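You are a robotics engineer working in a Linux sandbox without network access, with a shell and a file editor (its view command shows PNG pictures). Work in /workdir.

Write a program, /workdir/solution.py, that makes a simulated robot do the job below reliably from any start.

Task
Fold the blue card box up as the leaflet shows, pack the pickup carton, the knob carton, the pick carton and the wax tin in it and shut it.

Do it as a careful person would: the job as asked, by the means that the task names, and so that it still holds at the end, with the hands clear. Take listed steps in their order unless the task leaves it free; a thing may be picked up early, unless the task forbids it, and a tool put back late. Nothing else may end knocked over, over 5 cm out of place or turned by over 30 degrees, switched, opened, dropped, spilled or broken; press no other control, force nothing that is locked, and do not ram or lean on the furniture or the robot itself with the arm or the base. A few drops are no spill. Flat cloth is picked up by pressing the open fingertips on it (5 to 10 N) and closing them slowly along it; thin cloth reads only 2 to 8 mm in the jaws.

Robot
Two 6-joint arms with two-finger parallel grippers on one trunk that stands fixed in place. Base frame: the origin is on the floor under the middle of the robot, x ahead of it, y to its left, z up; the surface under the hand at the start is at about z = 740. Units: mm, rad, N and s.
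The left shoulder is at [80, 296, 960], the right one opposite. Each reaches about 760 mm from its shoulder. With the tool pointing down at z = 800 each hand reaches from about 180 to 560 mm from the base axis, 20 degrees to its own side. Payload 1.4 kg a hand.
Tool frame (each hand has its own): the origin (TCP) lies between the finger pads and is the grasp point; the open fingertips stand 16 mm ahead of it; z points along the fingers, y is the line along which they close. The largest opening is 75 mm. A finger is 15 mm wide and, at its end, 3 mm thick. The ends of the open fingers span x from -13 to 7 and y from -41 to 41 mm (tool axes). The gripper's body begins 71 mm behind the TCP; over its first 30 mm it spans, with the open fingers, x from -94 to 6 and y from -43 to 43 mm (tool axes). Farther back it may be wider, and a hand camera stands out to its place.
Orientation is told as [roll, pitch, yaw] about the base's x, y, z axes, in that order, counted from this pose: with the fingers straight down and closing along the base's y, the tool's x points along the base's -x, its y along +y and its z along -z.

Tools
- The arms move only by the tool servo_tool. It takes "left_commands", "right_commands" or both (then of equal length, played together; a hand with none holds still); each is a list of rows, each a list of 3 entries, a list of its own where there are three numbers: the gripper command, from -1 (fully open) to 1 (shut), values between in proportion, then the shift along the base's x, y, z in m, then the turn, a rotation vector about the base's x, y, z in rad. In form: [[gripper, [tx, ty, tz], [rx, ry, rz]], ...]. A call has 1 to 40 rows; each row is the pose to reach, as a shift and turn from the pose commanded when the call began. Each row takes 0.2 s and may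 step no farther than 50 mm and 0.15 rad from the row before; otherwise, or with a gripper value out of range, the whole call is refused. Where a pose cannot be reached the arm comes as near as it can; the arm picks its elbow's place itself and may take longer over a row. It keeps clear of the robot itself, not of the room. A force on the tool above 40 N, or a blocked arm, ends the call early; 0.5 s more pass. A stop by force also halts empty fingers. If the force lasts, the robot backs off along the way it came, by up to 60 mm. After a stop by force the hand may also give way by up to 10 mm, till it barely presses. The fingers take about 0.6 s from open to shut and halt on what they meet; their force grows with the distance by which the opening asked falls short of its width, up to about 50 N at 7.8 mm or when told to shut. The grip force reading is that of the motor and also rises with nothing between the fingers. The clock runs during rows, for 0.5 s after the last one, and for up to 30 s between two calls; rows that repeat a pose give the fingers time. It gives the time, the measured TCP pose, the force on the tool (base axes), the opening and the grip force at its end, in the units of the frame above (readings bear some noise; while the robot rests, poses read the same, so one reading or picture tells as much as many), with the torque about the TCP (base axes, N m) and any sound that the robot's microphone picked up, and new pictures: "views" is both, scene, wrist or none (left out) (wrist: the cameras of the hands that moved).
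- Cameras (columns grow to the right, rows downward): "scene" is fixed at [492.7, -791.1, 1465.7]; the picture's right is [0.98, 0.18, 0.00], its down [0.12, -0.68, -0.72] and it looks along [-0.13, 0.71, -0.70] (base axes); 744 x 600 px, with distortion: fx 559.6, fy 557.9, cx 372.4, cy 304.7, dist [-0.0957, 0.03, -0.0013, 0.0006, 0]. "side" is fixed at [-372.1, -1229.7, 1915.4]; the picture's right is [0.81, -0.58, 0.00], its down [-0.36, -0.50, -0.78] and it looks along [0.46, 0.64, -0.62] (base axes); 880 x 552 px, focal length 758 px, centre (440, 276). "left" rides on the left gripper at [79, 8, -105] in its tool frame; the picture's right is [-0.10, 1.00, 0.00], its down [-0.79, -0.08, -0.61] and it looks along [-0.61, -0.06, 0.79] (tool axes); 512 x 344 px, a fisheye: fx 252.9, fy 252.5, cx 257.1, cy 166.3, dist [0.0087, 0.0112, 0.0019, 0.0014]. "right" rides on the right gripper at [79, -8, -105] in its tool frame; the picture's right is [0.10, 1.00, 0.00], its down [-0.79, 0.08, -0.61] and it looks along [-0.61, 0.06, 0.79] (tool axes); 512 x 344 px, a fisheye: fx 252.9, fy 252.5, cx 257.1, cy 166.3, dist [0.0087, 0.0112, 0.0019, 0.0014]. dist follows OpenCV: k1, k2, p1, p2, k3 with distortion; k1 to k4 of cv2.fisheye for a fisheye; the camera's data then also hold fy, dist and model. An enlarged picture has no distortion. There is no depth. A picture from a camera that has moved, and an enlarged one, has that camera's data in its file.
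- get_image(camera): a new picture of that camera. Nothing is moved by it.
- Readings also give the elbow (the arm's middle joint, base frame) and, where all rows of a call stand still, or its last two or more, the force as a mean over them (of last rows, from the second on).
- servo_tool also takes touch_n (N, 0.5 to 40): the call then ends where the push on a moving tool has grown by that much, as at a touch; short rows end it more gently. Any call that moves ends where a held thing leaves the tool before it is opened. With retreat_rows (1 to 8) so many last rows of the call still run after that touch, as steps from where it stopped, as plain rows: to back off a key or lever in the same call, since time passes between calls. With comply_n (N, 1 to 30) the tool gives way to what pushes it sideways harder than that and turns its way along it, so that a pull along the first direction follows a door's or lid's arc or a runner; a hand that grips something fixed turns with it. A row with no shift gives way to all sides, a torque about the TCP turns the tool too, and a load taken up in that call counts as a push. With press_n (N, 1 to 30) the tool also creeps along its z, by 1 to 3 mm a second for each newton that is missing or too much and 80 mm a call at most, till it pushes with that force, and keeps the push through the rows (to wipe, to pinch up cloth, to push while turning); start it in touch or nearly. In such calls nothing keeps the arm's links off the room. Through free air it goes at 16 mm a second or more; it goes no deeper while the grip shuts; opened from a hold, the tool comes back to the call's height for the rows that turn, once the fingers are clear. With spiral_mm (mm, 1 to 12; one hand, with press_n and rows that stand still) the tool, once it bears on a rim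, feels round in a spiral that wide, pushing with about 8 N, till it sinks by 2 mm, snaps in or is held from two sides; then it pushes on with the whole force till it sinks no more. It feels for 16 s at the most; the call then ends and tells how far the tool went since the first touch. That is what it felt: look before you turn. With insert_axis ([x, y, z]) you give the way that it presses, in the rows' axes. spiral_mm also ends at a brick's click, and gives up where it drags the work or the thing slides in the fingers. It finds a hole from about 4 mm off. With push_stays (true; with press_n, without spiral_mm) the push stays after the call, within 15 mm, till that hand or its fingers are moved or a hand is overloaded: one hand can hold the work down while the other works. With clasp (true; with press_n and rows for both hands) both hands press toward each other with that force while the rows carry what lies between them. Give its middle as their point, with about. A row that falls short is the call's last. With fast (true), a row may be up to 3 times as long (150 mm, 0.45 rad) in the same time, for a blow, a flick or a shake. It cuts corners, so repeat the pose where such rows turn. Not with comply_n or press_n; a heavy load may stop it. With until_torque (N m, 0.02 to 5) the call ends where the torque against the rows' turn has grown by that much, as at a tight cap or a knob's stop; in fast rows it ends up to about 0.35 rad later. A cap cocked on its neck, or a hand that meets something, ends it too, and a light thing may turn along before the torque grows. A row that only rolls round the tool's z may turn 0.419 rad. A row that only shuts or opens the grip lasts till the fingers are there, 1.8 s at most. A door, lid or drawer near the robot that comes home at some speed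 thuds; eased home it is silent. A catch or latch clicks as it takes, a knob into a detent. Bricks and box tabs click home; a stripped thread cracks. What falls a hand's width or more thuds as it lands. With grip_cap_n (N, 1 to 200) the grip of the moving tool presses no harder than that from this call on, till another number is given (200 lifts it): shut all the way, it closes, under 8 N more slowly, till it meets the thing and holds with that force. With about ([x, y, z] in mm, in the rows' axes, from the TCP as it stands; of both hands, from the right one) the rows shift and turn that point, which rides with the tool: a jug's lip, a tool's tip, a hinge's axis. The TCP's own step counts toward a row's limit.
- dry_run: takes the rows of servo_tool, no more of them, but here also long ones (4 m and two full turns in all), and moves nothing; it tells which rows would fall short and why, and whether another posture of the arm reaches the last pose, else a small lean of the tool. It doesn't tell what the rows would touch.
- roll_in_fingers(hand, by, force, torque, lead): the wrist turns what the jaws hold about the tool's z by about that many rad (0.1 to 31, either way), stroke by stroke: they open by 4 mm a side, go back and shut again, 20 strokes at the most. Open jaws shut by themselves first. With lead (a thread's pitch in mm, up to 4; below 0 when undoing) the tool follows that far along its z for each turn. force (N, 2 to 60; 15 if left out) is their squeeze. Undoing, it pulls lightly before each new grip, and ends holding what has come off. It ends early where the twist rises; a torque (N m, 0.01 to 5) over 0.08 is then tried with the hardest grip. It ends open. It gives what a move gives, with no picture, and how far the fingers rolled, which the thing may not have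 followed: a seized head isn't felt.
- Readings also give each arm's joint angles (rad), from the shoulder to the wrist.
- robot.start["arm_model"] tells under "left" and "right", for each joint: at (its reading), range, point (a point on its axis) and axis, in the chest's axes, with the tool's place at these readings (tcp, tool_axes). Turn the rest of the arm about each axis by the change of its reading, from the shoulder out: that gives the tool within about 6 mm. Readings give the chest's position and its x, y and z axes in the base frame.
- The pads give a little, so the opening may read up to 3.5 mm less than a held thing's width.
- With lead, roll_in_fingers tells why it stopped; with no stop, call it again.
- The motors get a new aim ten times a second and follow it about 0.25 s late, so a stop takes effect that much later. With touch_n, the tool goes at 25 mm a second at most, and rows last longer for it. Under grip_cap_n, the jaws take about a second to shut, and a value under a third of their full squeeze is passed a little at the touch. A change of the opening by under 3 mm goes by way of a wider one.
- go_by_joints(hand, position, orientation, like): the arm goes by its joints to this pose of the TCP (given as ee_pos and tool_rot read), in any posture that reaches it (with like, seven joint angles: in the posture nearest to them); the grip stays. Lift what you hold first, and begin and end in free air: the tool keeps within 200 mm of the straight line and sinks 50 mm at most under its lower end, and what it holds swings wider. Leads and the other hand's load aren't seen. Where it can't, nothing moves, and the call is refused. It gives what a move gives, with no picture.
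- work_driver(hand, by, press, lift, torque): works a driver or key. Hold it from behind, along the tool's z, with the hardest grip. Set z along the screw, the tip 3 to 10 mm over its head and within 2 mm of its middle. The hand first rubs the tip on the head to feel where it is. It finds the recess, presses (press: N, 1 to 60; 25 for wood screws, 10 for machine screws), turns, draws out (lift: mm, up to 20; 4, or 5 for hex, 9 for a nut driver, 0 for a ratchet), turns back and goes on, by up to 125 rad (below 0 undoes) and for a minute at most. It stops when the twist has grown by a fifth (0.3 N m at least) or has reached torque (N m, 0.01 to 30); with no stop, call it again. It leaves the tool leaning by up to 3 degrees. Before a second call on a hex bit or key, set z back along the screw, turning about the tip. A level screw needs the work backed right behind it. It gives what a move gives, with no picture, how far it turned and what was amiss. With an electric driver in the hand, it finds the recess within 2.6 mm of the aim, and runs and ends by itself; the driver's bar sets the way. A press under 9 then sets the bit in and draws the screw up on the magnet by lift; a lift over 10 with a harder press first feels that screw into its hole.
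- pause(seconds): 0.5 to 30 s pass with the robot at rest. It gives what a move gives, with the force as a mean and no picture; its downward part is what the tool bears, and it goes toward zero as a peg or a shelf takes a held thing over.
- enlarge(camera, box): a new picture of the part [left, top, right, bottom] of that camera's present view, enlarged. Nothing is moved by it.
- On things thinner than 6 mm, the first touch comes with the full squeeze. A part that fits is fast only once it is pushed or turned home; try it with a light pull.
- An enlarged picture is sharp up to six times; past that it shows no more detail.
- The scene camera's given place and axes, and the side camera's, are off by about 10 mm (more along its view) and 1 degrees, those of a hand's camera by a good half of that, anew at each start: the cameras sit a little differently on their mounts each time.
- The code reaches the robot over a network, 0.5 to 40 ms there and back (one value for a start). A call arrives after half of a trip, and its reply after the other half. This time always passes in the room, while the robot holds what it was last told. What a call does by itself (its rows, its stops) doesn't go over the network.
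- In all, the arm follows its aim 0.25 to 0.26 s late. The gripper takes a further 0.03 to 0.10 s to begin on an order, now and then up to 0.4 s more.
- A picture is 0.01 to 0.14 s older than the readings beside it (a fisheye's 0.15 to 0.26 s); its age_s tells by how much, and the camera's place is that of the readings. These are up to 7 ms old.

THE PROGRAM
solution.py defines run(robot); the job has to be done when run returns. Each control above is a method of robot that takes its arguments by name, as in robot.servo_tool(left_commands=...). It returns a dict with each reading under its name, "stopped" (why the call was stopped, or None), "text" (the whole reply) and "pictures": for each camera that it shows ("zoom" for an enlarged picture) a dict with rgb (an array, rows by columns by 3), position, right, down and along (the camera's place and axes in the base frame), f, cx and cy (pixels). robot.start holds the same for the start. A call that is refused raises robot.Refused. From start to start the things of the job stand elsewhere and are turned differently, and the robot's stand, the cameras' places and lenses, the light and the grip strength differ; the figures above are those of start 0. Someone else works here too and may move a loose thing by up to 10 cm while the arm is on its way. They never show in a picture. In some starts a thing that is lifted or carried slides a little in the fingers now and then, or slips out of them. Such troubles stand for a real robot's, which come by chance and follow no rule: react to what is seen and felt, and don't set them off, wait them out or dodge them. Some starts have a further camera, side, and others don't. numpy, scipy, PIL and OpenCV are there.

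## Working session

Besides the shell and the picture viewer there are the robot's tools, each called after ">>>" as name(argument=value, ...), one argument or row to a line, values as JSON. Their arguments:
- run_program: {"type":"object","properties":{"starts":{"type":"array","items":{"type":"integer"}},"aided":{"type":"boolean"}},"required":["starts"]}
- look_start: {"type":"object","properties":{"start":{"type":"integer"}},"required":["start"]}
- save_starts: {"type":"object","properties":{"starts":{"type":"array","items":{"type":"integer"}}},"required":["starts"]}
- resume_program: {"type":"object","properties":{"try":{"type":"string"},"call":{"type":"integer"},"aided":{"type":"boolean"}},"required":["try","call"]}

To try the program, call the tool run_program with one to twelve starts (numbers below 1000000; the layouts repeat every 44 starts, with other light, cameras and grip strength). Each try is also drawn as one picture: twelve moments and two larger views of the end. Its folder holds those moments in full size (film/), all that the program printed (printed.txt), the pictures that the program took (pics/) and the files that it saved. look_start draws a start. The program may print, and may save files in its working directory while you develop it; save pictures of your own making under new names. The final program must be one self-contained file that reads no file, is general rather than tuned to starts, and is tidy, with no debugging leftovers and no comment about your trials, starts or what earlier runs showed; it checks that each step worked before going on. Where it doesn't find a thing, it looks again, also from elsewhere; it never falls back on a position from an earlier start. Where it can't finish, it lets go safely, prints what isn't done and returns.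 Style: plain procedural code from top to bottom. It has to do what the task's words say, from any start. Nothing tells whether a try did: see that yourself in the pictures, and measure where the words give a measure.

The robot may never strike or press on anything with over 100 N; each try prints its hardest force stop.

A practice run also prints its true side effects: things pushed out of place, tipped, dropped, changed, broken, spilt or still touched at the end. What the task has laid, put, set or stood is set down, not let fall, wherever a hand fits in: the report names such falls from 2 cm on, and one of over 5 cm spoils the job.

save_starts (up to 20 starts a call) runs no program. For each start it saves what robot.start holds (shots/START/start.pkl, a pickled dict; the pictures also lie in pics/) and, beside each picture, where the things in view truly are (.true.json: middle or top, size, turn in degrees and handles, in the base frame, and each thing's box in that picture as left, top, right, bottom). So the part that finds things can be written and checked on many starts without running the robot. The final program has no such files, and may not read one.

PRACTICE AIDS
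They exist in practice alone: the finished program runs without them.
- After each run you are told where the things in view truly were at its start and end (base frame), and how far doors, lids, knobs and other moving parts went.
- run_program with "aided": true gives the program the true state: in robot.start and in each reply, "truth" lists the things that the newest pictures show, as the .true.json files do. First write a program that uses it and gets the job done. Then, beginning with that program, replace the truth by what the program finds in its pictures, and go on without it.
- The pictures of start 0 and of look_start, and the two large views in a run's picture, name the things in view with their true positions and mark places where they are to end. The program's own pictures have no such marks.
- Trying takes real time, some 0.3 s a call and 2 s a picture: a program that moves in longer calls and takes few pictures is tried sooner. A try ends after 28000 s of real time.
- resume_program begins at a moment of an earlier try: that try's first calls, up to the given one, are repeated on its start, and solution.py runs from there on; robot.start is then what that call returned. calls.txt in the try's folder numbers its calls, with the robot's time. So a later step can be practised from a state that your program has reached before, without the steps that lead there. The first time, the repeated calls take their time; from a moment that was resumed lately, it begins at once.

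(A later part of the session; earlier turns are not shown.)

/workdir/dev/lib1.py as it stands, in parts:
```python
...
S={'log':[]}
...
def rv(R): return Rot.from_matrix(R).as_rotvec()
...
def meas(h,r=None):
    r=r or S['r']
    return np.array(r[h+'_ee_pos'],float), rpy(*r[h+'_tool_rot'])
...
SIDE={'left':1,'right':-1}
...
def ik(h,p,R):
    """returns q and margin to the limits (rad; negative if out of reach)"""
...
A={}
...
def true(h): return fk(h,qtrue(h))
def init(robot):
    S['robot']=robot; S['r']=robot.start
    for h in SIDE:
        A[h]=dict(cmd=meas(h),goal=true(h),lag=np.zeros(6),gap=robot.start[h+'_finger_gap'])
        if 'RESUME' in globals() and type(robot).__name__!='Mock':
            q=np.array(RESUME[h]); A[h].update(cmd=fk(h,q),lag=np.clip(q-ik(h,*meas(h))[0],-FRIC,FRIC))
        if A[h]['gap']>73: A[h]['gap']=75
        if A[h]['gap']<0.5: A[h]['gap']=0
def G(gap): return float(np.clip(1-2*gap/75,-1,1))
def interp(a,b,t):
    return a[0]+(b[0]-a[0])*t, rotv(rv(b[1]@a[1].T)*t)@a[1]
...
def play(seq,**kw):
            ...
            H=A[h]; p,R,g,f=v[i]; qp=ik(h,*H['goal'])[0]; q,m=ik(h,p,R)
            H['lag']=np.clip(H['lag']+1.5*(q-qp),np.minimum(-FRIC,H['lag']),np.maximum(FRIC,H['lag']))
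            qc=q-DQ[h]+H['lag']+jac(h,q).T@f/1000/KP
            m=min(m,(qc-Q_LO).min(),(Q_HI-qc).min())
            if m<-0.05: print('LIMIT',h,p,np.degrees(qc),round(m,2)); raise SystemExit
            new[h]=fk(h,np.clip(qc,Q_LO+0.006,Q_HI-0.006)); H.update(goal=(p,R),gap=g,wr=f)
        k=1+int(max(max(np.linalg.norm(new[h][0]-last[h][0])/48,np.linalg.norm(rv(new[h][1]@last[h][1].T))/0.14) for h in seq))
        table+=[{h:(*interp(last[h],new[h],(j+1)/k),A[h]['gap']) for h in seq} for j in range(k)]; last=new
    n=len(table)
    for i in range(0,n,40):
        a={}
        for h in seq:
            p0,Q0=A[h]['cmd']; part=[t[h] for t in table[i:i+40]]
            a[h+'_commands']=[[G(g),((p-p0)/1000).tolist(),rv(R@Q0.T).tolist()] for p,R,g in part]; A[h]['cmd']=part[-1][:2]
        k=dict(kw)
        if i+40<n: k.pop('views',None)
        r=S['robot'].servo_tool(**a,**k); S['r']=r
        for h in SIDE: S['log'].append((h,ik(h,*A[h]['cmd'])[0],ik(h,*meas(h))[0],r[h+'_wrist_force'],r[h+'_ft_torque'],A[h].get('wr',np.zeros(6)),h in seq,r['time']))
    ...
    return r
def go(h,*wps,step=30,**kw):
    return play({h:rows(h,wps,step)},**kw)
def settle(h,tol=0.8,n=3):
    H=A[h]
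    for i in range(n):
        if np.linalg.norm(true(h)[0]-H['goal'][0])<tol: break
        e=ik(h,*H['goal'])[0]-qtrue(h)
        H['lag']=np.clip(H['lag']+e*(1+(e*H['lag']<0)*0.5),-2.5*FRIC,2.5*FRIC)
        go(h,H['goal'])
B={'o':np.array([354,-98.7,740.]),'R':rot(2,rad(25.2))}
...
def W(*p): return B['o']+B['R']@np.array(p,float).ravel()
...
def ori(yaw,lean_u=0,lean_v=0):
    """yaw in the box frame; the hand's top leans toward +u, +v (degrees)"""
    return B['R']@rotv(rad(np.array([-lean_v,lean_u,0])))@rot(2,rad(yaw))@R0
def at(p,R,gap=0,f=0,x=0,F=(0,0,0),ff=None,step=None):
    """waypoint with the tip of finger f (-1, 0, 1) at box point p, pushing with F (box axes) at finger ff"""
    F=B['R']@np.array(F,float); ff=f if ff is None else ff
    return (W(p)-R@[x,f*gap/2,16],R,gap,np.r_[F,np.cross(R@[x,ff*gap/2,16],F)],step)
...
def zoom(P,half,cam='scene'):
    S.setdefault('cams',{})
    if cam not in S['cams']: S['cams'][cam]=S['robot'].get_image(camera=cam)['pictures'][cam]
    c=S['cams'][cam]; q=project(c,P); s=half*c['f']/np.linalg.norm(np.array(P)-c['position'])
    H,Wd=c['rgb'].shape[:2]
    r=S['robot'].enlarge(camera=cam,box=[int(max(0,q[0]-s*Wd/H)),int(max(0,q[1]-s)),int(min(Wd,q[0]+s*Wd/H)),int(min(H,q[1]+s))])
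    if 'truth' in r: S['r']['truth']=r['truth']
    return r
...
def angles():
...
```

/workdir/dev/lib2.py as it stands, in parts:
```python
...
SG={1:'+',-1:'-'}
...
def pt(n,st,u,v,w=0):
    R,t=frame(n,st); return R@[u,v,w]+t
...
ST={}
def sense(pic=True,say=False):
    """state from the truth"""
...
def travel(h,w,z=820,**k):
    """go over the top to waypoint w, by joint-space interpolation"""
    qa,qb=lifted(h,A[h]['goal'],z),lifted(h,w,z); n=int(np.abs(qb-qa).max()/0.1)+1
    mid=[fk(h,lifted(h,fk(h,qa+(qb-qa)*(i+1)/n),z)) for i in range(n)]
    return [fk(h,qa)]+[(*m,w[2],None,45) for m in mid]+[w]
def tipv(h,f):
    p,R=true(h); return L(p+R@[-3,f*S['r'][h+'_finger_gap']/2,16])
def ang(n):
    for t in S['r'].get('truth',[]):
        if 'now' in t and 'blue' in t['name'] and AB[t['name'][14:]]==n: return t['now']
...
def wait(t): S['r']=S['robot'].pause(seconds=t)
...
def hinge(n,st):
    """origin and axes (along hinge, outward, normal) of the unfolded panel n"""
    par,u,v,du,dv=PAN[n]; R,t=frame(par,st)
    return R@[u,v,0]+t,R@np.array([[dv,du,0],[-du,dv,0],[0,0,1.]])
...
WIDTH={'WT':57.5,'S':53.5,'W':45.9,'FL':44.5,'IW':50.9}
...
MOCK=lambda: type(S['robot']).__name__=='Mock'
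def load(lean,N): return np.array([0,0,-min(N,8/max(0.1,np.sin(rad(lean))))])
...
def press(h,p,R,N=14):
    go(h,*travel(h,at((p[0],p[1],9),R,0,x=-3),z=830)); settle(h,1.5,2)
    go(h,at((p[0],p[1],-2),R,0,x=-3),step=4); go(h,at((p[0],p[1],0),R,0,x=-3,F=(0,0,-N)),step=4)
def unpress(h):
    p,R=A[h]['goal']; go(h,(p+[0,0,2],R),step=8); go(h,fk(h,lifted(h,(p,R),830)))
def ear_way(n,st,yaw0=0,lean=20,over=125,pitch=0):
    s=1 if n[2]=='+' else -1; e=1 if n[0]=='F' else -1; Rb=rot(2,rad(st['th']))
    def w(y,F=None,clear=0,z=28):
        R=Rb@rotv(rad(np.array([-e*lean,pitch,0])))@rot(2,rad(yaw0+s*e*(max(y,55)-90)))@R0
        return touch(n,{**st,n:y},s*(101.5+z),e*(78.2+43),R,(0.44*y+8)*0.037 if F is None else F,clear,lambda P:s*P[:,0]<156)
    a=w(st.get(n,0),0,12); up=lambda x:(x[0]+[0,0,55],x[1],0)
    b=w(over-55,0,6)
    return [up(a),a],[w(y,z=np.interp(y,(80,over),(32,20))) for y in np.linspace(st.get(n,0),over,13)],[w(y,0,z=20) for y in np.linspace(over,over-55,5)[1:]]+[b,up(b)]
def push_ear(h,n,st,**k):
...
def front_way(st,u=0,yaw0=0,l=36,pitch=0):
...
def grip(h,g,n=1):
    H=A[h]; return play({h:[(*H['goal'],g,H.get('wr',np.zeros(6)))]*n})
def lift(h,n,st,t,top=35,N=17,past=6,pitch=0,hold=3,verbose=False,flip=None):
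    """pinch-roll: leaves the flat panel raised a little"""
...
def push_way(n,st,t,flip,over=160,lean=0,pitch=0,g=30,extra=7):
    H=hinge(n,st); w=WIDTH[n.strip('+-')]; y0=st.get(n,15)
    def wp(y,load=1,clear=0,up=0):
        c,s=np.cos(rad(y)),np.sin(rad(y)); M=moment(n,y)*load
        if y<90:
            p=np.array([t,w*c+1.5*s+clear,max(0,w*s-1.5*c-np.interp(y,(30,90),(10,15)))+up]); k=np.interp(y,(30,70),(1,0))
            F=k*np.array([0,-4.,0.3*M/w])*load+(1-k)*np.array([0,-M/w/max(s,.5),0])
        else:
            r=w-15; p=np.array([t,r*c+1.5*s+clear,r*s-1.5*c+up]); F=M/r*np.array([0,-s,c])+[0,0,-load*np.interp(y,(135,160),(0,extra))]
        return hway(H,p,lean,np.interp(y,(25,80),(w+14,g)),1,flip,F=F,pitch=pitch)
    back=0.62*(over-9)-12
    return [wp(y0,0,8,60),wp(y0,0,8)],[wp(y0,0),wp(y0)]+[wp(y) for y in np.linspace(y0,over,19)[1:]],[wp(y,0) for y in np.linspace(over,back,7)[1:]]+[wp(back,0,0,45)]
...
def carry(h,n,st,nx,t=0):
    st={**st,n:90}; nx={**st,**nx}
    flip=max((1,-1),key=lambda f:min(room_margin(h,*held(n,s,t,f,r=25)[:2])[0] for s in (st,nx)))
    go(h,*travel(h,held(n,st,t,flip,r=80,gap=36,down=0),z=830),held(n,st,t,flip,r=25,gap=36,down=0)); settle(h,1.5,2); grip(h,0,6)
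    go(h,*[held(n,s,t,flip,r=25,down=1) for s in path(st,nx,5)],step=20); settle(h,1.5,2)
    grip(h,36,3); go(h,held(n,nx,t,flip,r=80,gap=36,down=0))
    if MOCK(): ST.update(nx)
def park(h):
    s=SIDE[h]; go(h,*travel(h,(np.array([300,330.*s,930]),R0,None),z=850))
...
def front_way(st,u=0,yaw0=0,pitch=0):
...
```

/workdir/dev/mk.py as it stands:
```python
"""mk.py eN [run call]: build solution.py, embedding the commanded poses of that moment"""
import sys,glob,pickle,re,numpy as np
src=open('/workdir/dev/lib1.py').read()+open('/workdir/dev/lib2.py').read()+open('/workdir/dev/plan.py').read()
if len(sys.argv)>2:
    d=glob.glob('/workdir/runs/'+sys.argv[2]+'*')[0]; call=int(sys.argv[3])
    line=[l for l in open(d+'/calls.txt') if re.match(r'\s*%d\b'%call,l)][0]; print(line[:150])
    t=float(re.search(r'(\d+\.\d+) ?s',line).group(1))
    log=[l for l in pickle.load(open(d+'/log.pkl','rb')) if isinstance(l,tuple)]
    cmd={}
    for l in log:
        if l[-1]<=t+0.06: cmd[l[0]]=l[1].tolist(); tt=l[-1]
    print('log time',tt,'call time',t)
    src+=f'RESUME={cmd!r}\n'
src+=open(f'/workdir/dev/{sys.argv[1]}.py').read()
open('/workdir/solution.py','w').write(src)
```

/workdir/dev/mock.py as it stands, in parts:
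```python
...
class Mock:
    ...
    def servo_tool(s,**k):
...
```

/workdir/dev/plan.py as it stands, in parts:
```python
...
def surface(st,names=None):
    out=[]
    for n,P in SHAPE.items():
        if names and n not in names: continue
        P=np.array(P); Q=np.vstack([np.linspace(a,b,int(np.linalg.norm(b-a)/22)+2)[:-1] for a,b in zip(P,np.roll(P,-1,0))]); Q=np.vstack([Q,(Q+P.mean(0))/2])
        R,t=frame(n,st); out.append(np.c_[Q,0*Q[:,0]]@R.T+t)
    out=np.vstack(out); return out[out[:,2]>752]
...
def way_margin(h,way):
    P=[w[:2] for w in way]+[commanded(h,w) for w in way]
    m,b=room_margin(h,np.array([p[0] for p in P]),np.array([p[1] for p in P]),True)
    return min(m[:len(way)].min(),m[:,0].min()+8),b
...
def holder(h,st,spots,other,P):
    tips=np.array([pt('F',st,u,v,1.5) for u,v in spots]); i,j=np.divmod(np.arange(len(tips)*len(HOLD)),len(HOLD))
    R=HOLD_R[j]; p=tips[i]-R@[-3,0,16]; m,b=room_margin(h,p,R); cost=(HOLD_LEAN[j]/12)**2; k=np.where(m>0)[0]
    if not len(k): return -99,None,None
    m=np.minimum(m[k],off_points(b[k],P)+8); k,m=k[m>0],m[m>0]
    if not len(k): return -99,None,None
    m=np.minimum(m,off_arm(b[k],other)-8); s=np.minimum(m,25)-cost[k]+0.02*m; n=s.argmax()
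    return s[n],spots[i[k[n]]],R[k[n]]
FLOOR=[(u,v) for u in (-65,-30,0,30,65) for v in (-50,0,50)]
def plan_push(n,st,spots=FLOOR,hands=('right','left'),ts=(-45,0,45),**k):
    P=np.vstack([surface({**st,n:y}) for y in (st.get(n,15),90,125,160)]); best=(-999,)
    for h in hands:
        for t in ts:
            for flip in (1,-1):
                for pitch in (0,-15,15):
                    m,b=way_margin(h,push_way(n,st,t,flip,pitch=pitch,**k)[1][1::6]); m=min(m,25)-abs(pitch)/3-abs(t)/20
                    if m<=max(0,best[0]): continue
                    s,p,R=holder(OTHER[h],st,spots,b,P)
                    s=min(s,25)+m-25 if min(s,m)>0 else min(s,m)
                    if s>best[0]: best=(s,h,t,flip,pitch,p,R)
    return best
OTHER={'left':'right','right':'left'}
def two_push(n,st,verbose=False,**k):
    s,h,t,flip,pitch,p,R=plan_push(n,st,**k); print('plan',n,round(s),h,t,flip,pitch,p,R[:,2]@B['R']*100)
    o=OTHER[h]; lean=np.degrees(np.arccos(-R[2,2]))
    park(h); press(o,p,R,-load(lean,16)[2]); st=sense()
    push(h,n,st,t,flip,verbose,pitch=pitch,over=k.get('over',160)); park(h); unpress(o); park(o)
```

>>> resume_program(
  try="runs/048_start0",
  call=137,
  aided=true,
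)

```text
start 0: the program ran to its end; ended at 322 s after 31 calls; force stops 1, the hardest at 40 N; side effects: none; picture: runs/049_start0/film.png
truly, at the start (base frame, mm): blue card box middle [354.0, -99.0, 741.0], turned -155.0 degrees; pickup carton middle [388.0, 181.0, 753.0], turned -76.0 degrees; blue card box inside top [355.0, -100.0, 743.0], turned -155.0 degrees; knob carton middle [244.0, 146.0, 752.0], turned -35.0 degrees; pick carton middle [293.0, 256.0, 749.0], turned 123.0 degrees; wax tin middle [518.0, 220.0, 749.0], turned 92.0 degrees; blue card box right front ear middle [192.0, -56.0, 741.0], turned to -0.0 degrees (shut 90.0, open 0.0); blue card box right side middle [238.0, -153.0, 741.0], turned to -0.0 degrees (shut 90.0, open 0.0); blue card box front wall middle [308.0, -1.0, 741.0], turned to -0.0 degrees (shut 90.0, open 0.0); blue card box wall top middle [295.0, 26.0, 741.0], turned to 0.0 degrees (shut 90.0, open 0.0); new roller middle [338.0, 360.0, 758.0], turned -70.0 degrees; blue card box inner wall middle [283.0, 53.0, 741.0], turned to 0.0 degrees (shut 90.0, open 0.0); blue card box right back ear middle [284.0, -250.0, 741.0], turned to 0.0 degrees (shut 90.0, open 0.0); blue card box back wall middle [400.0, -196.0, 741.0], turned to -0.0 degrees (shut 90.0, open 0.0); crank middle [353.0, 485.0, 805.0], turned -90.0 degrees; blue card box left front ear middle [424.0, 53.0, 741.0], turned to -0.0 degrees (shut 90.0, open 0.0)
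truly, at the end (base frame, mm): blue card box middle [381.0, -102.0, 741.0], turned 172.0 degrees; pickup carton middle [388.0, 181.0, 753.0], turned -76.0 degrees; blue card box inside top [380.0, -104.0, 743.0], turned 172.0 degrees; knob carton middle [244.0, 146.0, 752.0], turned -35.0 degrees; pick carton middle [293.0, 256.0, 749.0], turned 123.0 degrees; wax tin middle [518.0, 220.0, 749.0], turned 92.0 degrees; new roller middle [338.0, 360.0, 758.0], turned -70.0 degrees; crank middle [353.0, 485.0, 805.0], turned -90.0 degrees; blue card box lid middle [349.0, -311.0, 742.0], turned to -0.0 degrees (shut 90.0, open 0.0); red thumb nut middle [353.0, 520.0, 813.0], turned -90.0 degrees; small black nut middle [376.0, 487.0, 779.0], turned -90.0 degrees; white spacer middle [353.0, 520.0, 802.0], turned -93.0 degrees; brass guide roller middle [376.0, 487.0, 767.0], turned -90.0 degrees; blue card box right lid wing middle [233.0, -297.0, 742.0], turned to 0.1 degrees (shut 90.0, open 0.0); blue card box right back ear middle [247.0, -184.0, 768.0], turned to -38.4 degrees (shut 90.0, open 0.0); blue card box back wall middle [365.0, -209.0, 742.0], turned to 0.0 degrees (shut 90.0, open 0.0)
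truly, parts that move: blue card box right front ear turns from 90 (shut) to 0 (open) degrees: -0 at the start, -38.6 to 151.7 on the way, 89.6 at the end; blue card box right side turns from 90 (shut) to 0 (open) degrees: -0 at the start, -0 to 92.5 on the way, 90 at the end; blue card box front wall turns from 90 (shut) to 0 (open) degrees: -0 at the start, -0.1 to 90.5 on the way, 89.6 at the end; blue card box wall top turns from 90 (shut) to 0 (open) degrees: 0 at the start, 0 to 96.2 on the way, 78.4 at the end; blue card box inner wall turns from 90 (shut) to 0 (open) degrees: 0 at the start, -0.3 to 107.4 on the way, 100.7 at the end; blue card box right back ear turns from 90 (shut) to 0 (open) degrees: 0 at the start, -38.5 to 0 on the way, -38.4 at the end; blue card box back wall turns from 90 (shut) to 0 (open) degrees: -0 at the start, -0 to 0.1 on the way, 0 at the end; blue card box left front ear turns from 90 (shut) to 0 (open) degrees: -0 at the start, -13 to 146.8 on the way, 89.6 at the end
s [201.    1.2] [201.    1.2] 37.2 [-1. -0.] FW-0.0 WT0.4 IW12.6 FE+84.1 FE-82.1 S+86.8 S-92.0 
6 [90.8 85.7] [90.8 85.7] 36.7 [7. 0.] FW73.0 WT7.4 IW22.9 FE+87.2 FE-87.6 S+85.4 S-86.5 
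7 [71.4 87.2] [97.4 72.1] 0.0 [0. 4.] FW87.1 WT6.0 IW21.3 FE+89.2 FE-89.3 S+85.3 S-86.5 
8 [57.3 84.4] [108.7  54. ] 0.0 [2. 5.] FW90.5 WT11.7 IW28.8 FE+90.4 FE-90.1 S+85.3 S-86.4 
9 [50.9 78.9] [102.8  49.3] 0.0 [8. 4.] FW90.5 WT17.5 IW35.0 FE+90.7 FE-90.1 S+85.3 S-86.4 
10 [45.5 71.1] [98.3 43. ] 0.0 [6. 6.] FW90.5 WT29.0 IW37.7 FE+91.3 FE-90.5 S+85.3 S-86.4 
11 [42.3 59.8] [95.6 37. ] 0.2 [5. 6.] FW90.5 WT46.0 IW38.6 FE+92.7 FE-91.6 S+85.3 S-86.5 
12 [44.3 45.7] [97.3 28.2] 1.4 [3. 5.] FW88.1 WT68.4 IW39.6 FE+92.0 FE-90.1 S+86.2 S-87.1 
13 [49.  37.3] [99.1 26.3] 1.1 [1. 4.] FW87.0 WT82.0 IW40.9 FE+89.3 FE-89.3 S+88.1 S-88.2 
14 [52.  25.5] [98.3 20.1] 1.5 [3. 4.] FW87.8 WT88.3 IW50.0 FE+89.4 FE-89.4 S+89.0 S-89.0 
40 [45.7 11.1] [83.9 11.7] 1.5 [10.  4.] FW88.5 WT95.9 IW50.2 FE+89.5 FE-89.5 S+89.9 S-89.9 
25 [45.1 -0. ] [83.2  0.6] 0.4 [-6.  8.] FW88.5 WT96.2 IW49.8 FE+89.5 FE-89.5 S+90.0 S-90.0 
12 [45.5 -0.9] [83.6 -0.3] 0.4 [-1. 12.] FW88.5 WT96.2 IW49.8 FE+89.5 FE-89.5 S+90.0 S-90.0 
24 [60.   3.2] [83.2  3.2] 13.3 [-11.  -5.] FW88.8 WT86.7 IW77.4 FE+89.5 FE-89.5 S+89.9 S-90.0 
12 [68.8  3.3] [83.5  3.3] 15.7 [ 0. -1.] FW89.4 WT71.8 IW101.5 FE+89.6 FE-89.6 S+89.7 S-90.0 
TEXT stopped in row 1 (right hand): the force on the tool passed its limit at 40 N (the readings are from after the stop); the commanded pose is now the measured one
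STOP stopped in row 1 (right hand): the force on the tool passed its limit at 40 N (the readings are from after the stop); the commanded pose is now the measured one
shut [73.6  3.1] [82.   3.1] 46.0 [ 1. -1.] FW89.9 WT72.9 IW107.4 FE+89.6 FE-89.6 S+88.8 S-90.0 
ST x=381 y=-102 th=-8 FE-=82 S-=92 S+=87 BE+=-13 FE+=84 BE-=-38
```

```bash
cd /workdir && cat runs/049_start0/calls.txt | tail -16 | tr '\n' ';'; grep -i -n "click\|sound\|heard" runs/049_start0/*.txt | head; ls runs/049_start0 runs/049_start0/film; python3 dev/mont.py last '*zoom' 2 760 0.75 1:5
```

```text
153 303.3 s servo_tool;154 304.4 s servo_tool;155 305.6 s servo_tool;156 305.6 s enlarge;157 307.3 s servo_tool;158 308.6 s servo_tool;159 310.0 s servo_tool;160 310.8 s servo_tool;161 310.8 s enlarge;162 312.2 s servo_tool;163 313.3 s servo_tool;164 316.9 s servo_tool;165 318.4 s servo_tool;166 319.7 s servo_tool;167 321.9 s servo_tool;168 321.9 s enlarge;runs/049_start0:
calls.txt
film
film.png
log.pkl
pics
printed.txt
solution.py

runs/049_start0/film:
00_184s.png
01_195s.png
02_208s.png
03_220s.png
04_232s.png
05_245s.png
06_262s.png
07_277s.png
08_293s.png
09_301s.png
10_318s.png
11_322s.png
/workdir/runs/049_start0 4
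```

View /tmp/m.png

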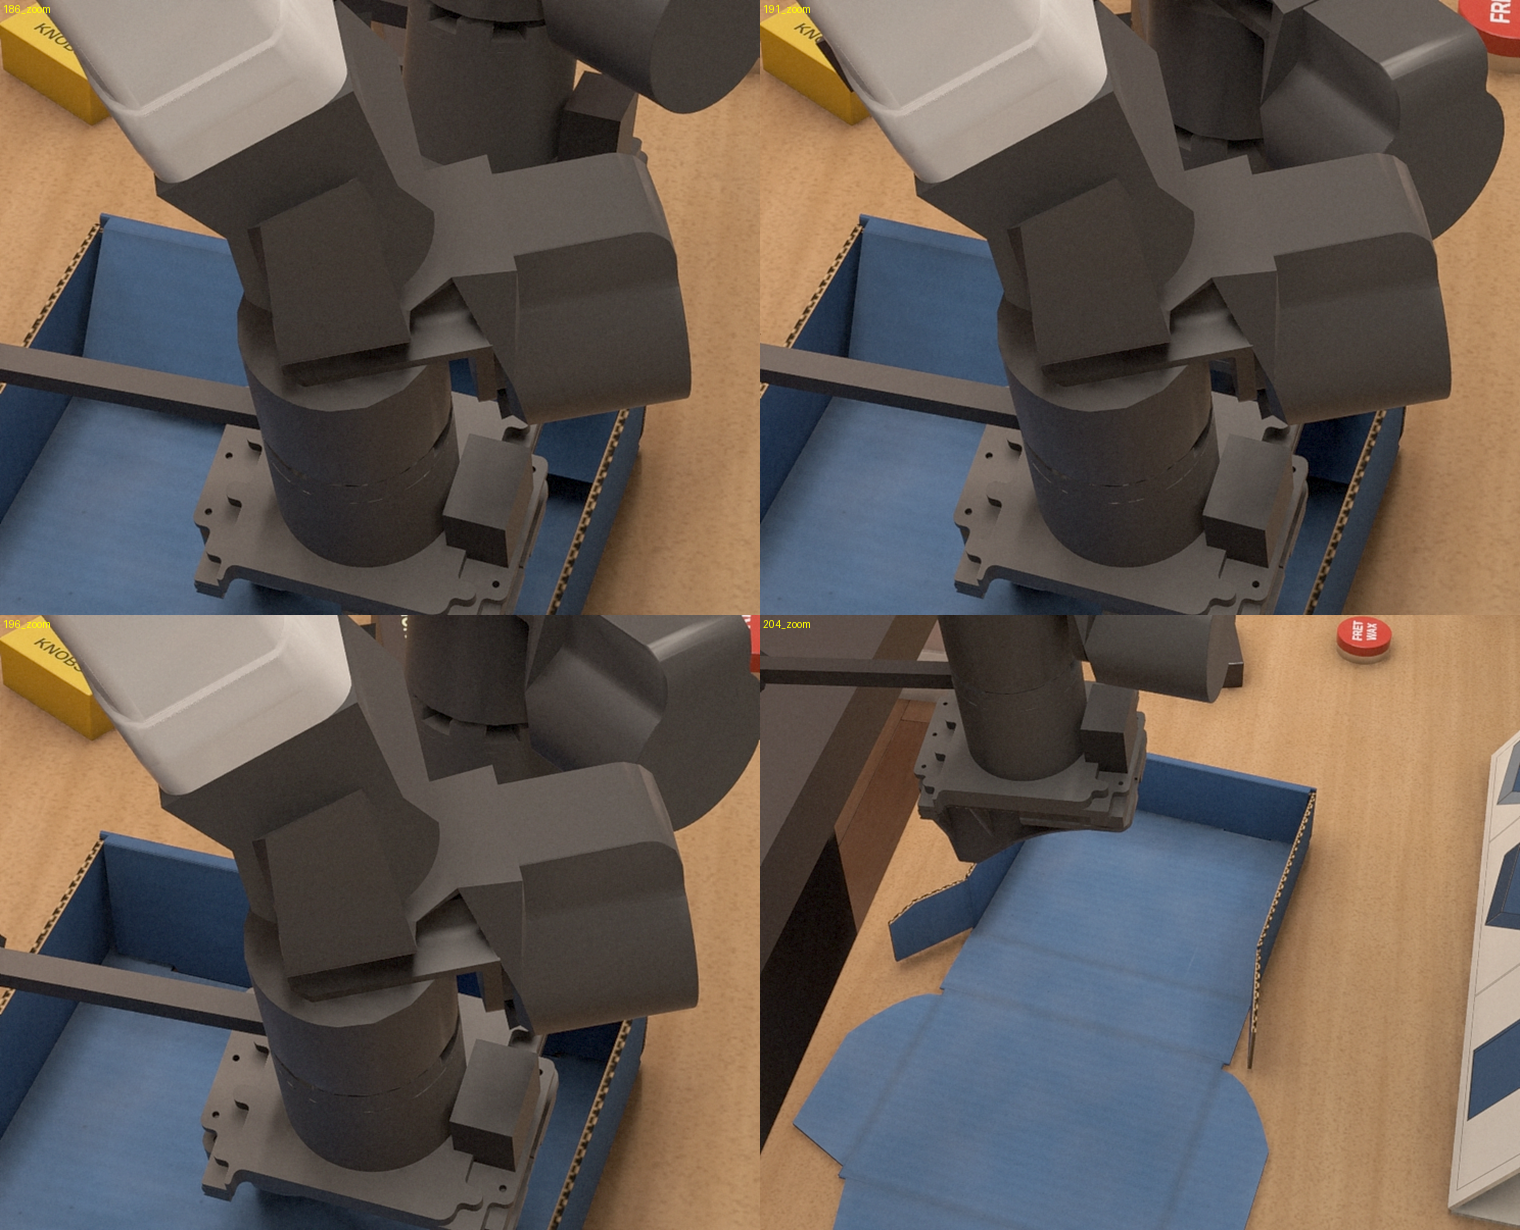

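```bash
cd /workdir && cat >> dev/plan.py <<'EOF'
def plan_ear(n,st,over):
    P=np.vstack([surface({**st,n:y}) for y in (0,90,over)]); best=(-999,)
    for h in SIDE:
        for yaw0 in (0,180):
            for lean in (20,35):
                for pitch in (0,-15,15,-30,30):
                    a,w,c=ear_way(n,st,yaw0,lean,over,pitch)
                    m,b=way_margin(h,a+w[3::3]); m=min(m,25)-abs(pitch)/8-(lean-20)/5
                    if m<=max(0,best[0]): continue
                    s,p,R=holder(OTHER[h],st,FLOOR,b,P)
                    s=min(s,25)+m-25 if min(s,m)>0 else min(s,m)
                    if s>best[0]: best=(s,h,dict(yaw0=yaw0,lean=lean,pitch=pitch,over=over),p,R)
    return best
def two_ear(n,st,over):
    s,h,k,p,R=plan_ear(n,st,over); print('plan',n,round(s),h,k,p,R[:,2]@B['R']*100)
    o=OTHER[h]; lean=np.degrees(np.arccos(-R[2,2]))
    park(h); press(o,p,R,-load(lean,14)[2]); st=sense()
    push_ear(h,n,st,**k); park(h); unpress(o); park(o)
LIDSPOTS=[(u,v) for u in (-60,-30,0,30,60) for v in (-150,-185,-220)]
EOF
python3 - <<'EOF'
s=open('/workdir/dev/lib2.py').read()
s=s.replace("    H=hinge(n,st); w=WIDTH[n.strip('+-')]; y0=st.get(n,15)","    H=hinge(n,st); w=WIDTH[n.strip('+-')]; y0=max(12,st.get(n,15))")
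open('/workdir/dev/lib2.py','w').write(s)
EOF
cat > dev/e17.py <<'EOF'
def run(robot):
    init(robot); h='left'; st=sense(False)
    if MOCK():
        ST.update(x=380,y=-105,th=-8); st=sense(); press('right',(0,-25),ori(0,0,-20)); go(h,*travel(h,front_way(st)[1](14,24,2)))
    W_,down=front_way(st,u=0)
    def pr(i): print(i,tipv(h,-1)[1:],S['r'][h+'_finger_gap'],S['r'][h+'_finger_force'],*[f'{n}{ang(n)}' for n in ('FW','WT','IW')],{k:v for k,v in S['r'].items() if 'sound' in k})
    unpress('right'); park('right')
    go(h,down(14,12,2),step=3); pr('12')
    grip(h,7,3); pr('7'); grip(h,3,3); pr(3); zoom(W(0,70,40),110)
    grip(h,30,3); p,R=A[h]['goal']; go(h,(p+[0,0,70],R)); pr('open')
    R=ori(0); go(h,at((0,78,62),R,0,x=-3)); go(h,at((0,78,52),R,0,x=-3),step=4); go(h,at((0,78,54),R,0,x=-3,F=(0,0,-18)),step=4); pr('press'); unpress(h); pr('up'); zoom(W(0,70,40),110)
    ST.update({'FW':90,'WT':88,'IW':92,'FE+':90,'FE-':90,'S+':90,'S-':90,'BE+':-13,'BE-':-38}); st=sense(); park(h)
    carry('right','S+',st,dict(x=375,y=0,th=0),t=-30); st=sense(say=True)
    for n in ('BE+','BE-'): two_ear(n,st,130); st=sense()
    for s in (1,-1):
        n='W'+SG[s]; lift('right',n,st,222*s*-1*-1*-1 if s<0 else 222*-1*-1*-1*-1*1,top=38) if False else None
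        t=float((pt('LID',st,0,-222)-hinge(n,st)[0])@hinge(n,st)[1][:,0])
        lift('right',n,st,t,top=38); st=sense()
        two_push(n,st,spots=LIDSPOTS,ts=(t-20,t,t+20),over=150); st=sense()
    lift('right','FL',st,0,top=40); st=sense()
    two_push('FL',st,spots=LIDSPOTS,over=165); st=sense(say=True)
EOF
sed -i '/if False else None/s/;.*//' dev/e17.py; sed -i "s/m=min(m,25)-abs(pitch)\/3-abs(t)\/20/m=min(m,25)-abs(pitch)\/3-abs(t-ts[1])\/20/; s/push(h,n,st,t,flip,verbose,pitch=pitch,over=k.get('over',160))/push(h,n,st,t,flip,verbose,pitch=pitch,over=k.get('over',160),extra=k.get('extra',7 if n[0]=='S' else 2))/" dev/plan.py
python3 dev/mk.py e17 049 158 && python3 dev/mock.py | grep -E 'plan|mock|tight|LIMIT|Error'
```

```text
158 308.6 s servo_tool

log time 308.6 call time 308.6
LIMIT right [485.1 -86.4 782.5] [ 21.4  50.1  77.3  52.1  88.4 120.9] -0.05
mock FAILED at call 22
tight (call: arms, body) {7: (-2, 99), 8: (-24, 99), 9: (-15, 99)}
```

```bash
cd /workdir && sed -i "s/carry('right','S+',st,dict(x=375,y=0,th=0),t=-30)/carry('left','FW',st,dict(x=375,y=0,th=0),t=0)/; s/    unpress('right'); park('right')/    p,R=A['right']['goal']; go('right',(p+[0,0,2],R),step=8); go('right',(p+B['R']@[0,-90,70],R)); park('right')/" dev/e17.py
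python3 dev/mk.py e17 049 158 && python3 dev/mock.py | grep -E 'plan|mock|tight|LIMIT|Error'
```

```text
158 308.6 s servo_tool

log time 308.6 call time 308.6
plan BE+ 24 right {'yaw0': 0, 'lean': 20, 'pitch': 0, 'over': 130} (30, 0) [ 22.4 -12.9 -96.6]
plan BE- 8 right {'yaw0': 0, 'lean': 35, 'pitch': 30, 'over': 130} (-65, 0) [ 12.9 -22.4 -96.6]
plan W+ 24 right 222.0 1 0 (-60, -150) [ 22.4 -12.9 -96.6]
plan W- 20 right -222.0 -1 0 (60, -150) [ 23.5 -40.7 -88.3]
plan FL 23 right 0 -1 0 (0, -150) [ -0.  -25.9 -96.6]
mock ok 166 calls 301 s
tight (call: arms, body) {7: (-2, 99), 38: (5, 99), 52: (24, -3), 54: (0, 24), 80: (5, 40), 95: (1, 43)}
```

>>> resume_program(
  try="runs/049_start0",
  call=158,
  aided=true,
)

```text
start 0: the program crashed; ended at 385 s after 47 calls; force stops 2, the hardest at 45 N; side effects: fb roller was pushed out of place; order box right back ear is still touched; picture: runs/050_start0/film.png
truly, at the start (base frame, mm): blue card box middle [354.0, -99.0, 741.0], turned -155.0 degrees; pickup carton middle [388.0, 181.0, 753.0], turned -76.0 degrees; blue card box inside top [355.0, -100.0, 743.0], turned -155.0 degrees; knob carton middle [244.0, 146.0, 752.0], turned -35.0 degrees; pick carton middle [293.0, 256.0, 749.0], turned 123.0 degrees; wax tin middle [518.0, 220.0, 749.0], turned 92.0 degrees; blue card box right front ear middle [192.0, -56.0, 741.0], turned to -0.0 degrees (shut 90.0, open 0.0); blue card box right side middle [238.0, -153.0, 741.0], turned to -0.0 degrees (shut 90.0, open 0.0); blue card box front wall middle [308.0, -1.0, 741.0], turned to -0.0 degrees (shut 90.0, open 0.0); blue card box wall top middle [295.0, 26.0, 741.0], turned to 0.0 degrees (shut 90.0, open 0.0); new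 roller middle [338.0, 360.0, 758.0], turned -70.0 degrees; blue card box inner wall middle [283.0, 53.0, 741.0], turned to 0.0 degrees (shut 90.0, open 0.0); blue card box right back ear middle [284.0, -250.0, 741.0], turned to 0.0 degrees (shut 90.0, open 0.0); blue card box back wall middle [400.0, -196.0, 741.0], turned to -0.0 degrees (shut 90.0, open 0.0); crank middle [353.0, 485.0, 805.0], turned -90.0 degrees; blue card box left front ear middle [424.0, 53.0, 741.0], turned to -0.0 degrees (shut 90.0, open 0.0)
truly, at the end (base frame, mm): blue card box middle [296.0, 320.0, 760.0], turned 169.0 degrees; pickup carton middle [376.0, 223.0, 753.0], turned -68.0 degrees; blue card box inside top [296.0, 319.0, 762.0], turned 169.0 degrees; knob carton middle [244.0, 145.0, 752.0], turned -34.0 degrees; pick carton middle [292.0, 255.0, 749.0], turned 122.0 degrees; wax tin middle [518.0, 220.0, 749.0], turned 92.0 degrees; blue card box wall top middle [309.0, 400.0, 810.0], turned to 77.0 degrees (shut 90.0, open 0.0); blue card box inner wall middle [309.0, 395.0, 785.0], turned to 102.0 degrees (shut 90.0, open 0.0); blue card box left side middle [394.0, 302.0, 795.0], turned to 88.5 degrees (shut 90.0, open 0.0); blue card box front wall middle [311.0, 402.0, 783.0], turned to 89.6 degrees (shut 90.0, open 0.0); blue card box left front ear middle [381.0, 384.0, 789.0], turned to 89.8 degrees (shut 90.0, open 0.0); blue card box right front ear middle [240.0, 413.0, 777.0], turned to 89.6 degrees (shut 90.0, open 0.0); blue card box right side middle [195.0, 342.0, 779.0], turned to 89.9 degrees (shut 90.0, open 0.0); blue card box left back ear middle [367.0, 198.0, 800.0], turned to 11.3 degrees (shut 90.0, open 0.0); crank middle [353.0, 485.0, 805.0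], turned -90.0 degrees; blue card box back wall middle [274.0, 214.0, 766.0], turned to 0.1 degrees (shut 90.0, open 0.0)
truly, parts that move: blue card box right front ear turns from 90 (shut) to 0 (open) degrees: -0 at the start, -0 to 91.6 on the way, 89.6 at the end; blue card box right side turns from 90 (shut) to 0 (open) degrees: -0 at the start, -0 to 92 on the way, 89.9 at the end; blue card box front wall turns from 90 (shut) to 0 (open) degrees: -0 at the start, -0 to 90.5 on the way, 89.6 at the end; blue card box wall top turns from 90 (shut) to 0 (open) degrees: 0 at the start, 0 to 96.2 on the way, 77 at the end; blue card box inner wall turns from 90 (shut) to 0 (open) degrees: 0 at the start, 0 to 108.9 on the way, 102 at the end; blue card box right back ear turns from 90 (shut) to 0 (open) degrees: 0 at the start, -38.4 to 0 on the way, -4.9 at the end; blue card box back wall turns from 90 (shut) to 0 (open) degrees: -0 at the start, -7.2 to 2.8 on the way, 0.1 at the end; blue card box left front ear turns from 90 (shut) to 0 (open) degrees: -0 at the start, -0 to 92.7 on the way, 89.8 at the end
TEXT stopped in row 1 (left hand): the held thing left the tool; the commanded pose is now the measured one
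STOP stopped in row 1 (left hand): the held thing left the tool; the commanded pose is now the measured one
TEXT stopped in row 5 (left hand): the held thing left the tool; the commanded pose is now the measured one
STOP stopped in row 5 (left hand): the held thing left the tool; the commanded pose is now the measured one
12 [66.6  1.8] 11.5 0.0 FW89.8 WT69.6 IW108.7 {}
7 [67.8  1.9] 9.0 12.2 FW89.9 WT71.2 IW108.9 {}
3 [68.2  2. ] 8.7 29.4 FW89.9 WT71.4 IW108.7 {}
open [58.6 69.2] 30.0 2.3 FW87.9 WT68.9 IW87.8 {}
press [86.5  8. ] 8.5 49.9 FW90.3 WT73.1 IW107.2 {}
up [81.5 84.1] 8.4 50.5 FW89.9 WT72.7 IW107.5 {}
TEXT heard: thud
ST x=307 y=268 IW=108 FW=90 WT=73 FE-=90 BW=-2 FE+=90 S-=90 S+=90 BE+=-13 BE-=-38 LID=-3
plan BE+ 20 right {'yaw0': 0, 'lean': 20, 'pitch': -30, 'over': 130} (0, 0) [  0.5 -25.9 -96.6]
TEXT stopped in row 3 (left hand): the force on the tool passed its limit at 40 N (the readings are from after the stop); the commanded pose is now the measured one
STOP stopped in row 3 (left hand): the force on the tool passed its limit at 40 N (the readings are from after the stop); the commanded pose is now the measured one
TEXT stopped in row 23 (left hand): the force on the tool passed its limit at 45 N (the readings are from after the stop); the commanded pose is now the measured one
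STOP stopped in row 23 (left hand): the force on the tool passed its limit at 45 N (the readings are from after the stop); the commanded pose is now the measured one
over | box[-14.  52.  21.] 5 t5 BE+14.9 W+-1.3 BW-3.9 S+88.4 IW102.5 FW89.7 WT76.6 S-89.9 FE+90.0 LID-1.6
done | box[-12.  55.  21.] -11 t5 BE+11.3 S+88.5 IW102.3 FW89.6 WT76.7 S-89.9 FE+89.9
Traceback (most recent call last):
  File "solution.py", line 611, in run
    for n in ('BE+','BE-'): two_ear(n,st,130); st=sense()
                            ~~~~~~~^^^^^^^^^^
  File "solution.py", line 592, in two_ear
    s,h,k,p,R=plan_ear(n,st,over); print('plan',n,round(s),h,k,p,R[:,2]@B['R']*100)
    ^^^^^^^^^
ValueError: not enough values to unpack (expected 5, got 1)
```

```bash
cd /workdir && sed -n 1,22p runs/049_start0/calls.txt | tr '\n' ';'; python3 - <<'EOF'
s=open('/workdir/dev/lib1.py').read()
a=s.index("    n=len(table)\n"); b=s.index("def go(h,")
s=s[:a]+'''    for tries in range(9):
        while table:
            first=table[0]
            k=1+int(max(max(np.linalg.norm(first[h][0]-A[h]['cmd'][0])/48.5,np.linalg.norm(rv(first[h][1]@A[h]['cmd'][1].T))/0.145) for h in seq))
            table=[{h:(*interp(A[h]['cmd'],first[h],j/k),first[h][2]) for h in seq} for j in range(1,k)]+table
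            a={}
            for h in seq:
                p0,Q0=A[h]['cmd']; part=[t[h] for t in table[:40]]
                a[h+'_commands']=[[G(g),((p-p0)/1000).tolist(),rv(R@Q0.T).tolist()] for p,R,g in part]; A[h]['cmd']=part[-1][:2]
            r=S['robot'].servo_tool(**a,**kw); S['r']=r
            if r['stopped']:
                for h in seq: A[h]['cmd']=meas(h)
            for h in SIDE: S['log'].append((h,ik(h,*A[h]['cmd'])[0],ik(h,*meas(h))[0],r[h+'_wrist_force'],r[h+'_ft_torque'],A[h].get('wr',np.zeros(6)),h in seq,r['time']))
            pickle.dump(S['log'],open('log.pkl','wb'))
            extra=[l for l in r['text'].split('\\n') if not l.startswith(('time','left_','right_','chest','left joints','right joints','truth','stops so far'))]
            if extra: print('TEXT',' / '.join(extra)[:130])
            if r['stopped']: break
            table=table[40:]
        if not r['stopped']: return r
        if 'left the tool' not in r['stopped']: break
        table=table[int(r['stopped'].split('row ')[1].split()[0])-1:]
    for h in seq: A[h].update(goal=true(h),lag=np.zeros(6),wr=np.zeros(6))
    if not S.get('soft'): raise SystemExit
    return r
'''+s[b:]
open('/workdir/dev/lib1.py','w').write(s)
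EOF
cat > dev/e17.py <<'EOF'
def run(robot):
    init(robot); h='left'; st=sense(False)
    if MOCK():
        ST.update(x=380,y=-105,th=-8); st=sense(); press('right',(0,-25),ori(0,0,-20)); go(h,*travel(h,front_way(st)[0][-1]))
    W_,down=front_way(st,u=0)
    def pr(i): print(i,tipv(h,-1)[1:],S['r'][h+'_finger_gap'],S['r'][h+'_finger_force'],round(S['r'][h+'_wrist_force'][2]),*[f'{n}{ang(n)}' for n in ('FW','WT','IW')],angles()[:22] if 'box' in angles() else '')
    go(h,down(20,38,4),step=6); pr('down')
    p,R=A['right']['goal']; go('right',(p+[0,0,2],R),step=8); go('right',(p+B['R']@[0,-90,70],R)); park('right')
    go(h,down(20,38,0)); settle(h,2,2); pr('down')
    for g in (28,18,12): go(h,down(20,g,1),step=3); pr(g)
    grip(h,6.5,3); pr('squeeze')
    go(h,down(12,6.5,22),step=3); pr('slide'); wait(1); pr('slide')
    go(h,down(tipv(h,0)[2]-1.5,6.5,3),step=3)
    grip(h,10.5,3); pr('ease'); wait(1)
    grip(h,40,3); pr('open'); p,R=A[h]['goal']; go(h,(p+[0,0,70],R)); grip(h,0,4); pr('up')
    R=ori(0); go(h,at((0,76.5,62),R,0,x=-3)); settle(h); go(h,at((0,76.5,52),R,0,x=-3),step=4); pr('touch')
    for N in (15,28): go(h,at((0,76.5,54),R,0,x=-3,F=(0,0,-N)),step=4); pr('press')
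    unpress(h); pr('up'); zoom(W(0,70,40),110)
    press('right',(0,-45),ori(0,0,-25)); print(S['r']['right_wrist_force']); S['soft']=1
    go(h,*travel(h,at((0,110,10),R,0))); go(h,at((0,110,-60),R,0),touch_n=5); print(S['r']['stopped'],S['r']['right_wrist_force']); wait(1); print(S['r']['right_wrist_force'])
    go(h,at((0,110,80),R,0)); park(h); unpress('right'); park('right')
EOF
python3 dev/mk.py e17 049 151 && python3 dev/mock.py | grep -E 'plan|mock|tight|LIMIT|Error'
```

```text
1 5.6 s servo_tool;2 6.3 s servo_tool;3 7.5 s servo_tool;4 9.2 s servo_tool;5 10.4 s servo_tool;6 11.7 s servo_tool;7 12.4 s servo_tool;8 13.7 s servo_tool;9 14.5 s servo_tool;10 15.7 s servo_tool;11 17.0 s servo_tool;12 17.7 s servo_tool;13 22.7 s servo_tool;14 26.2 s pause;15 27.9 s servo_tool;16 28.9 s servo_tool;17 28.9 s get_image;18 28.9 s enlarge;19 34.8 s servo_tool;20 40.4 s servo_tool;21 41.1 s servo_tool;22 42.2 s servo_tool;151 301.4 s enlarge

log time 301.4 call time 301.4
mock ok 43 calls 63 s
tight (call: arms, body) {8: (-8, 99)}
```

>>> resume_program(
  try="runs/049_start0",
  call=151,
  aided=true,
)

```text
start 0: the program ran to its end; ended at 359 s after 44 calls; force stops 0; side effects: none; picture: runs/051_start0/film.png
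truly, at the start (base frame, mm): blue card box middle [354.0, -99.0, 741.0], turned -155.0 degrees; pickup carton middle [388.0, 181.0, 753.0], turned -76.0 degrees; blue card box inside top [355.0, -100.0, 743.0], turned -155.0 degrees; knob carton middle [244.0, 146.0, 752.0], turned -35.0 degrees; pick carton middle [293.0, 256.0, 749.0], turned 123.0 degrees; wax tin middle [518.0, 220.0, 749.0], turned 92.0 degrees; blue card box right front ear middle [192.0, -56.0, 741.0], turned to -0.0 degrees (shut 90.0, open 0.0); blue card box right side middle [238.0, -153.0, 741.0], turned to -0.0 degrees (shut 90.0, open 0.0); blue card box front wall middle [308.0, -1.0, 741.0], turned to -0.0 degrees (shut 90.0, open 0.0); blue card box wall top middle [295.0, 26.0, 741.0], turned to 0.0 degrees (shut 90.0, open 0.0); new roller middle [338.0, 360.0, 758.0], turned -70.0 degrees; blue card box inner wall middle [283.0, 53.0, 741.0], turned to 0.0 degrees (shut 90.0, open 0.0); blue card box right back ear middle [284.0, -250.0, 741.0], turned to 0.0 degrees (shut 90.0, open 0.0); blue card box back wall middle [400.0, -196.0, 741.0], turned to -0.0 degrees (shut 90.0, open 0.0); crank middle [353.0, 485.0, 805.0], turned -90.0 degrees; blue card box left front ear middle [424.0, 53.0, 741.0], turned to -0.0 degrees (shut 90.0, open 0.0)
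truly, at the end (base frame, mm): blue card box middle [383.0, -106.0, 741.0], turned 171.0 degrees; pickup carton middle [388.0, 181.0, 753.0], turned -76.0 degrees; blue card box inside top [383.0, -108.0, 743.0], turned 171.0 degrees; knob carton middle [244.0, 146.0, 752.0], turned -35.0 degrees; pick carton middle [293.0, 256.0, 749.0], turned 123.0 degrees; wax tin middle [518.0, 220.0, 749.0], turned 92.0 degrees; new roller middle [338.0, 360.0, 758.0], turned -70.0 degrees; crank middle [353.0, 485.0, 805.0], turned -90.0 degrees; blue card box lid middle [349.0, -315.0, 742.0], turned to -0.0 degrees (shut 90.0, open 0.0); red thumb nut middle [353.0, 520.0, 813.0], turned -90.0 degrees; small black nut middle [376.0, 487.0, 779.0], turned -90.0 degrees; blue card box right lid wing middle [233.0, -299.0, 742.0], turned to 0.1 degrees (shut 90.0, open 0.0); blue card box right back ear middle [248.0, -187.0, 768.0], turned to -38.3 degrees (shut 90.0, open 0.0); blue card box back wall middle [366.0, -213.0, 742.0], turned to 0.0 degrees (shut 90.0, open 0.0); white spacer middle [353.0, 520.0, 802.0], turned -93.0 degrees; brass guide roller middle [376.0, 487.0, 767.0], turned -90.0 degrees
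truly, parts that move: blue card box right front ear turns from 90 (shut) to 0 (open) degrees: -0 at the start, -0 to 91.6 on the way, 82.7 at the end; blue card box right side turns from 90 (shut) to 0 (open) degrees: -0 at the start, -0 to 92 on the way, 88.5 at the end; blue card box front wall turns from 90 (shut) to 0 (open) degrees: -0 at the start, -0 to 90.5 on the way, 30.5 at the end; blue card box wall top turns from 90 (shut) to 0 (open) degrees: 0 at the start, 0 to 96.8 on the way, 55.6 at the end; blue card box inner wall turns from 90 (shut) to 0 (open) degrees: 0 at the start, 0 to 103.4 on the way, 60.4 at the end; blue card box right back ear turns from 90 (shut) to 0 (open) degrees: 0 at the start, -38.4 to 0 on the way, -38.3 at the end; blue card box back wall turns from 90 (shut) to 0 (open) degrees: -0 at the start, -0 to 1.1 on the way, 0 at the end; blue card box left front ear turns from 90 (shut) to 0 (open) degrees: -0 at the start, -0 to 92.7 on the way, 81.4 at the end
down [44.8 21.6] 38.2 2.2 5 FW87.9 WT90.2 IW48.5 
down [44.  22.6] 38.2 2.2 2 FW88.0 WT91.6 IW46.6 | box[ 1. -1.  1.] -1 
TEXT stopped in row 2 (left hand): the held thing left the tool; the commanded pose is now the measured one
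28 [52.5 22.7] 27.8 2.8 2 FW88.7 WT96.8 IW52.4 | box[ 2. -4.  1.] -1 
18 [60.9 22.2] 20.2 12.4 1 FW88.9 WT96.1 IW64.1 | box[ 3. -3.  1.] -1 
12 [63.8 25.4] 16.2 26.6 1 FW88.8 WT82.9 IW83.2 | box[ 4. -4.  3.] -1 
squeeze [65.3 25.7] 13.8 43.2 1 FW89.0 WT76.1 IW94.1 | box[ 4. -4.  3.] -1 
slide [68. 19.] 12.0 35.1 23 FW89.4 WT71.9 IW101.3 | box[ 4. -4.  1.] -1 
slide [68.1 18.9] 11.8 28.6 22 FW89.4 WT71.6 IW102.1 | box[ 4. -4.  1.] -1 
ease [69.9 22.6] 12.0 7.2 2 FW89.4 WT70.9 IW103.3 | box[ 4. -2.  1.] -1 
open [60.5 21.1] 40.0 0.1 0 FW89.4 WT70.9 IW103.3 | box[ 4. -2.  1.] -1 
up [84.4 87.9] 0.0 38.3 -2 FW89.4 WT70.9 IW103.3 | box[ 4. -2.  1.] -1 
touch [75.2 55.5] 0.0 38.8 4 FW89.4 WT71.1 IW103.1 | box[ 4. -2.  2.] -1 
press [75.9 53.2] 0.0 38.6 16 FW89.4 WT71.5 IW102.6 | box[ 4. -2.  1.] -1 
press [76.6 50.8] 0.0 38.5 27 FW89.3 WT71.9 IW101.9 | box[ 4. -2.  1.] -1 
up [76.2 87.2] 0.0 38.7 -3 FW89.3 WT71.8 IW101.6 | box[ 4. -2.  2.] -1 
[-0.6, -1.3, 15.4]
TEXT stopped in row 1 (left hand): the force on the tool changed by as much as was asked; the commanded pose now lies on the row's line
stopped in row 1 (left hand): the force on the tool changed by as much as was asked; the commanded pose now lies on the row's line, as far along as the tool got [-0.3, -0.9, 1.4]
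[-0.5, -0.4, 0.9]
```

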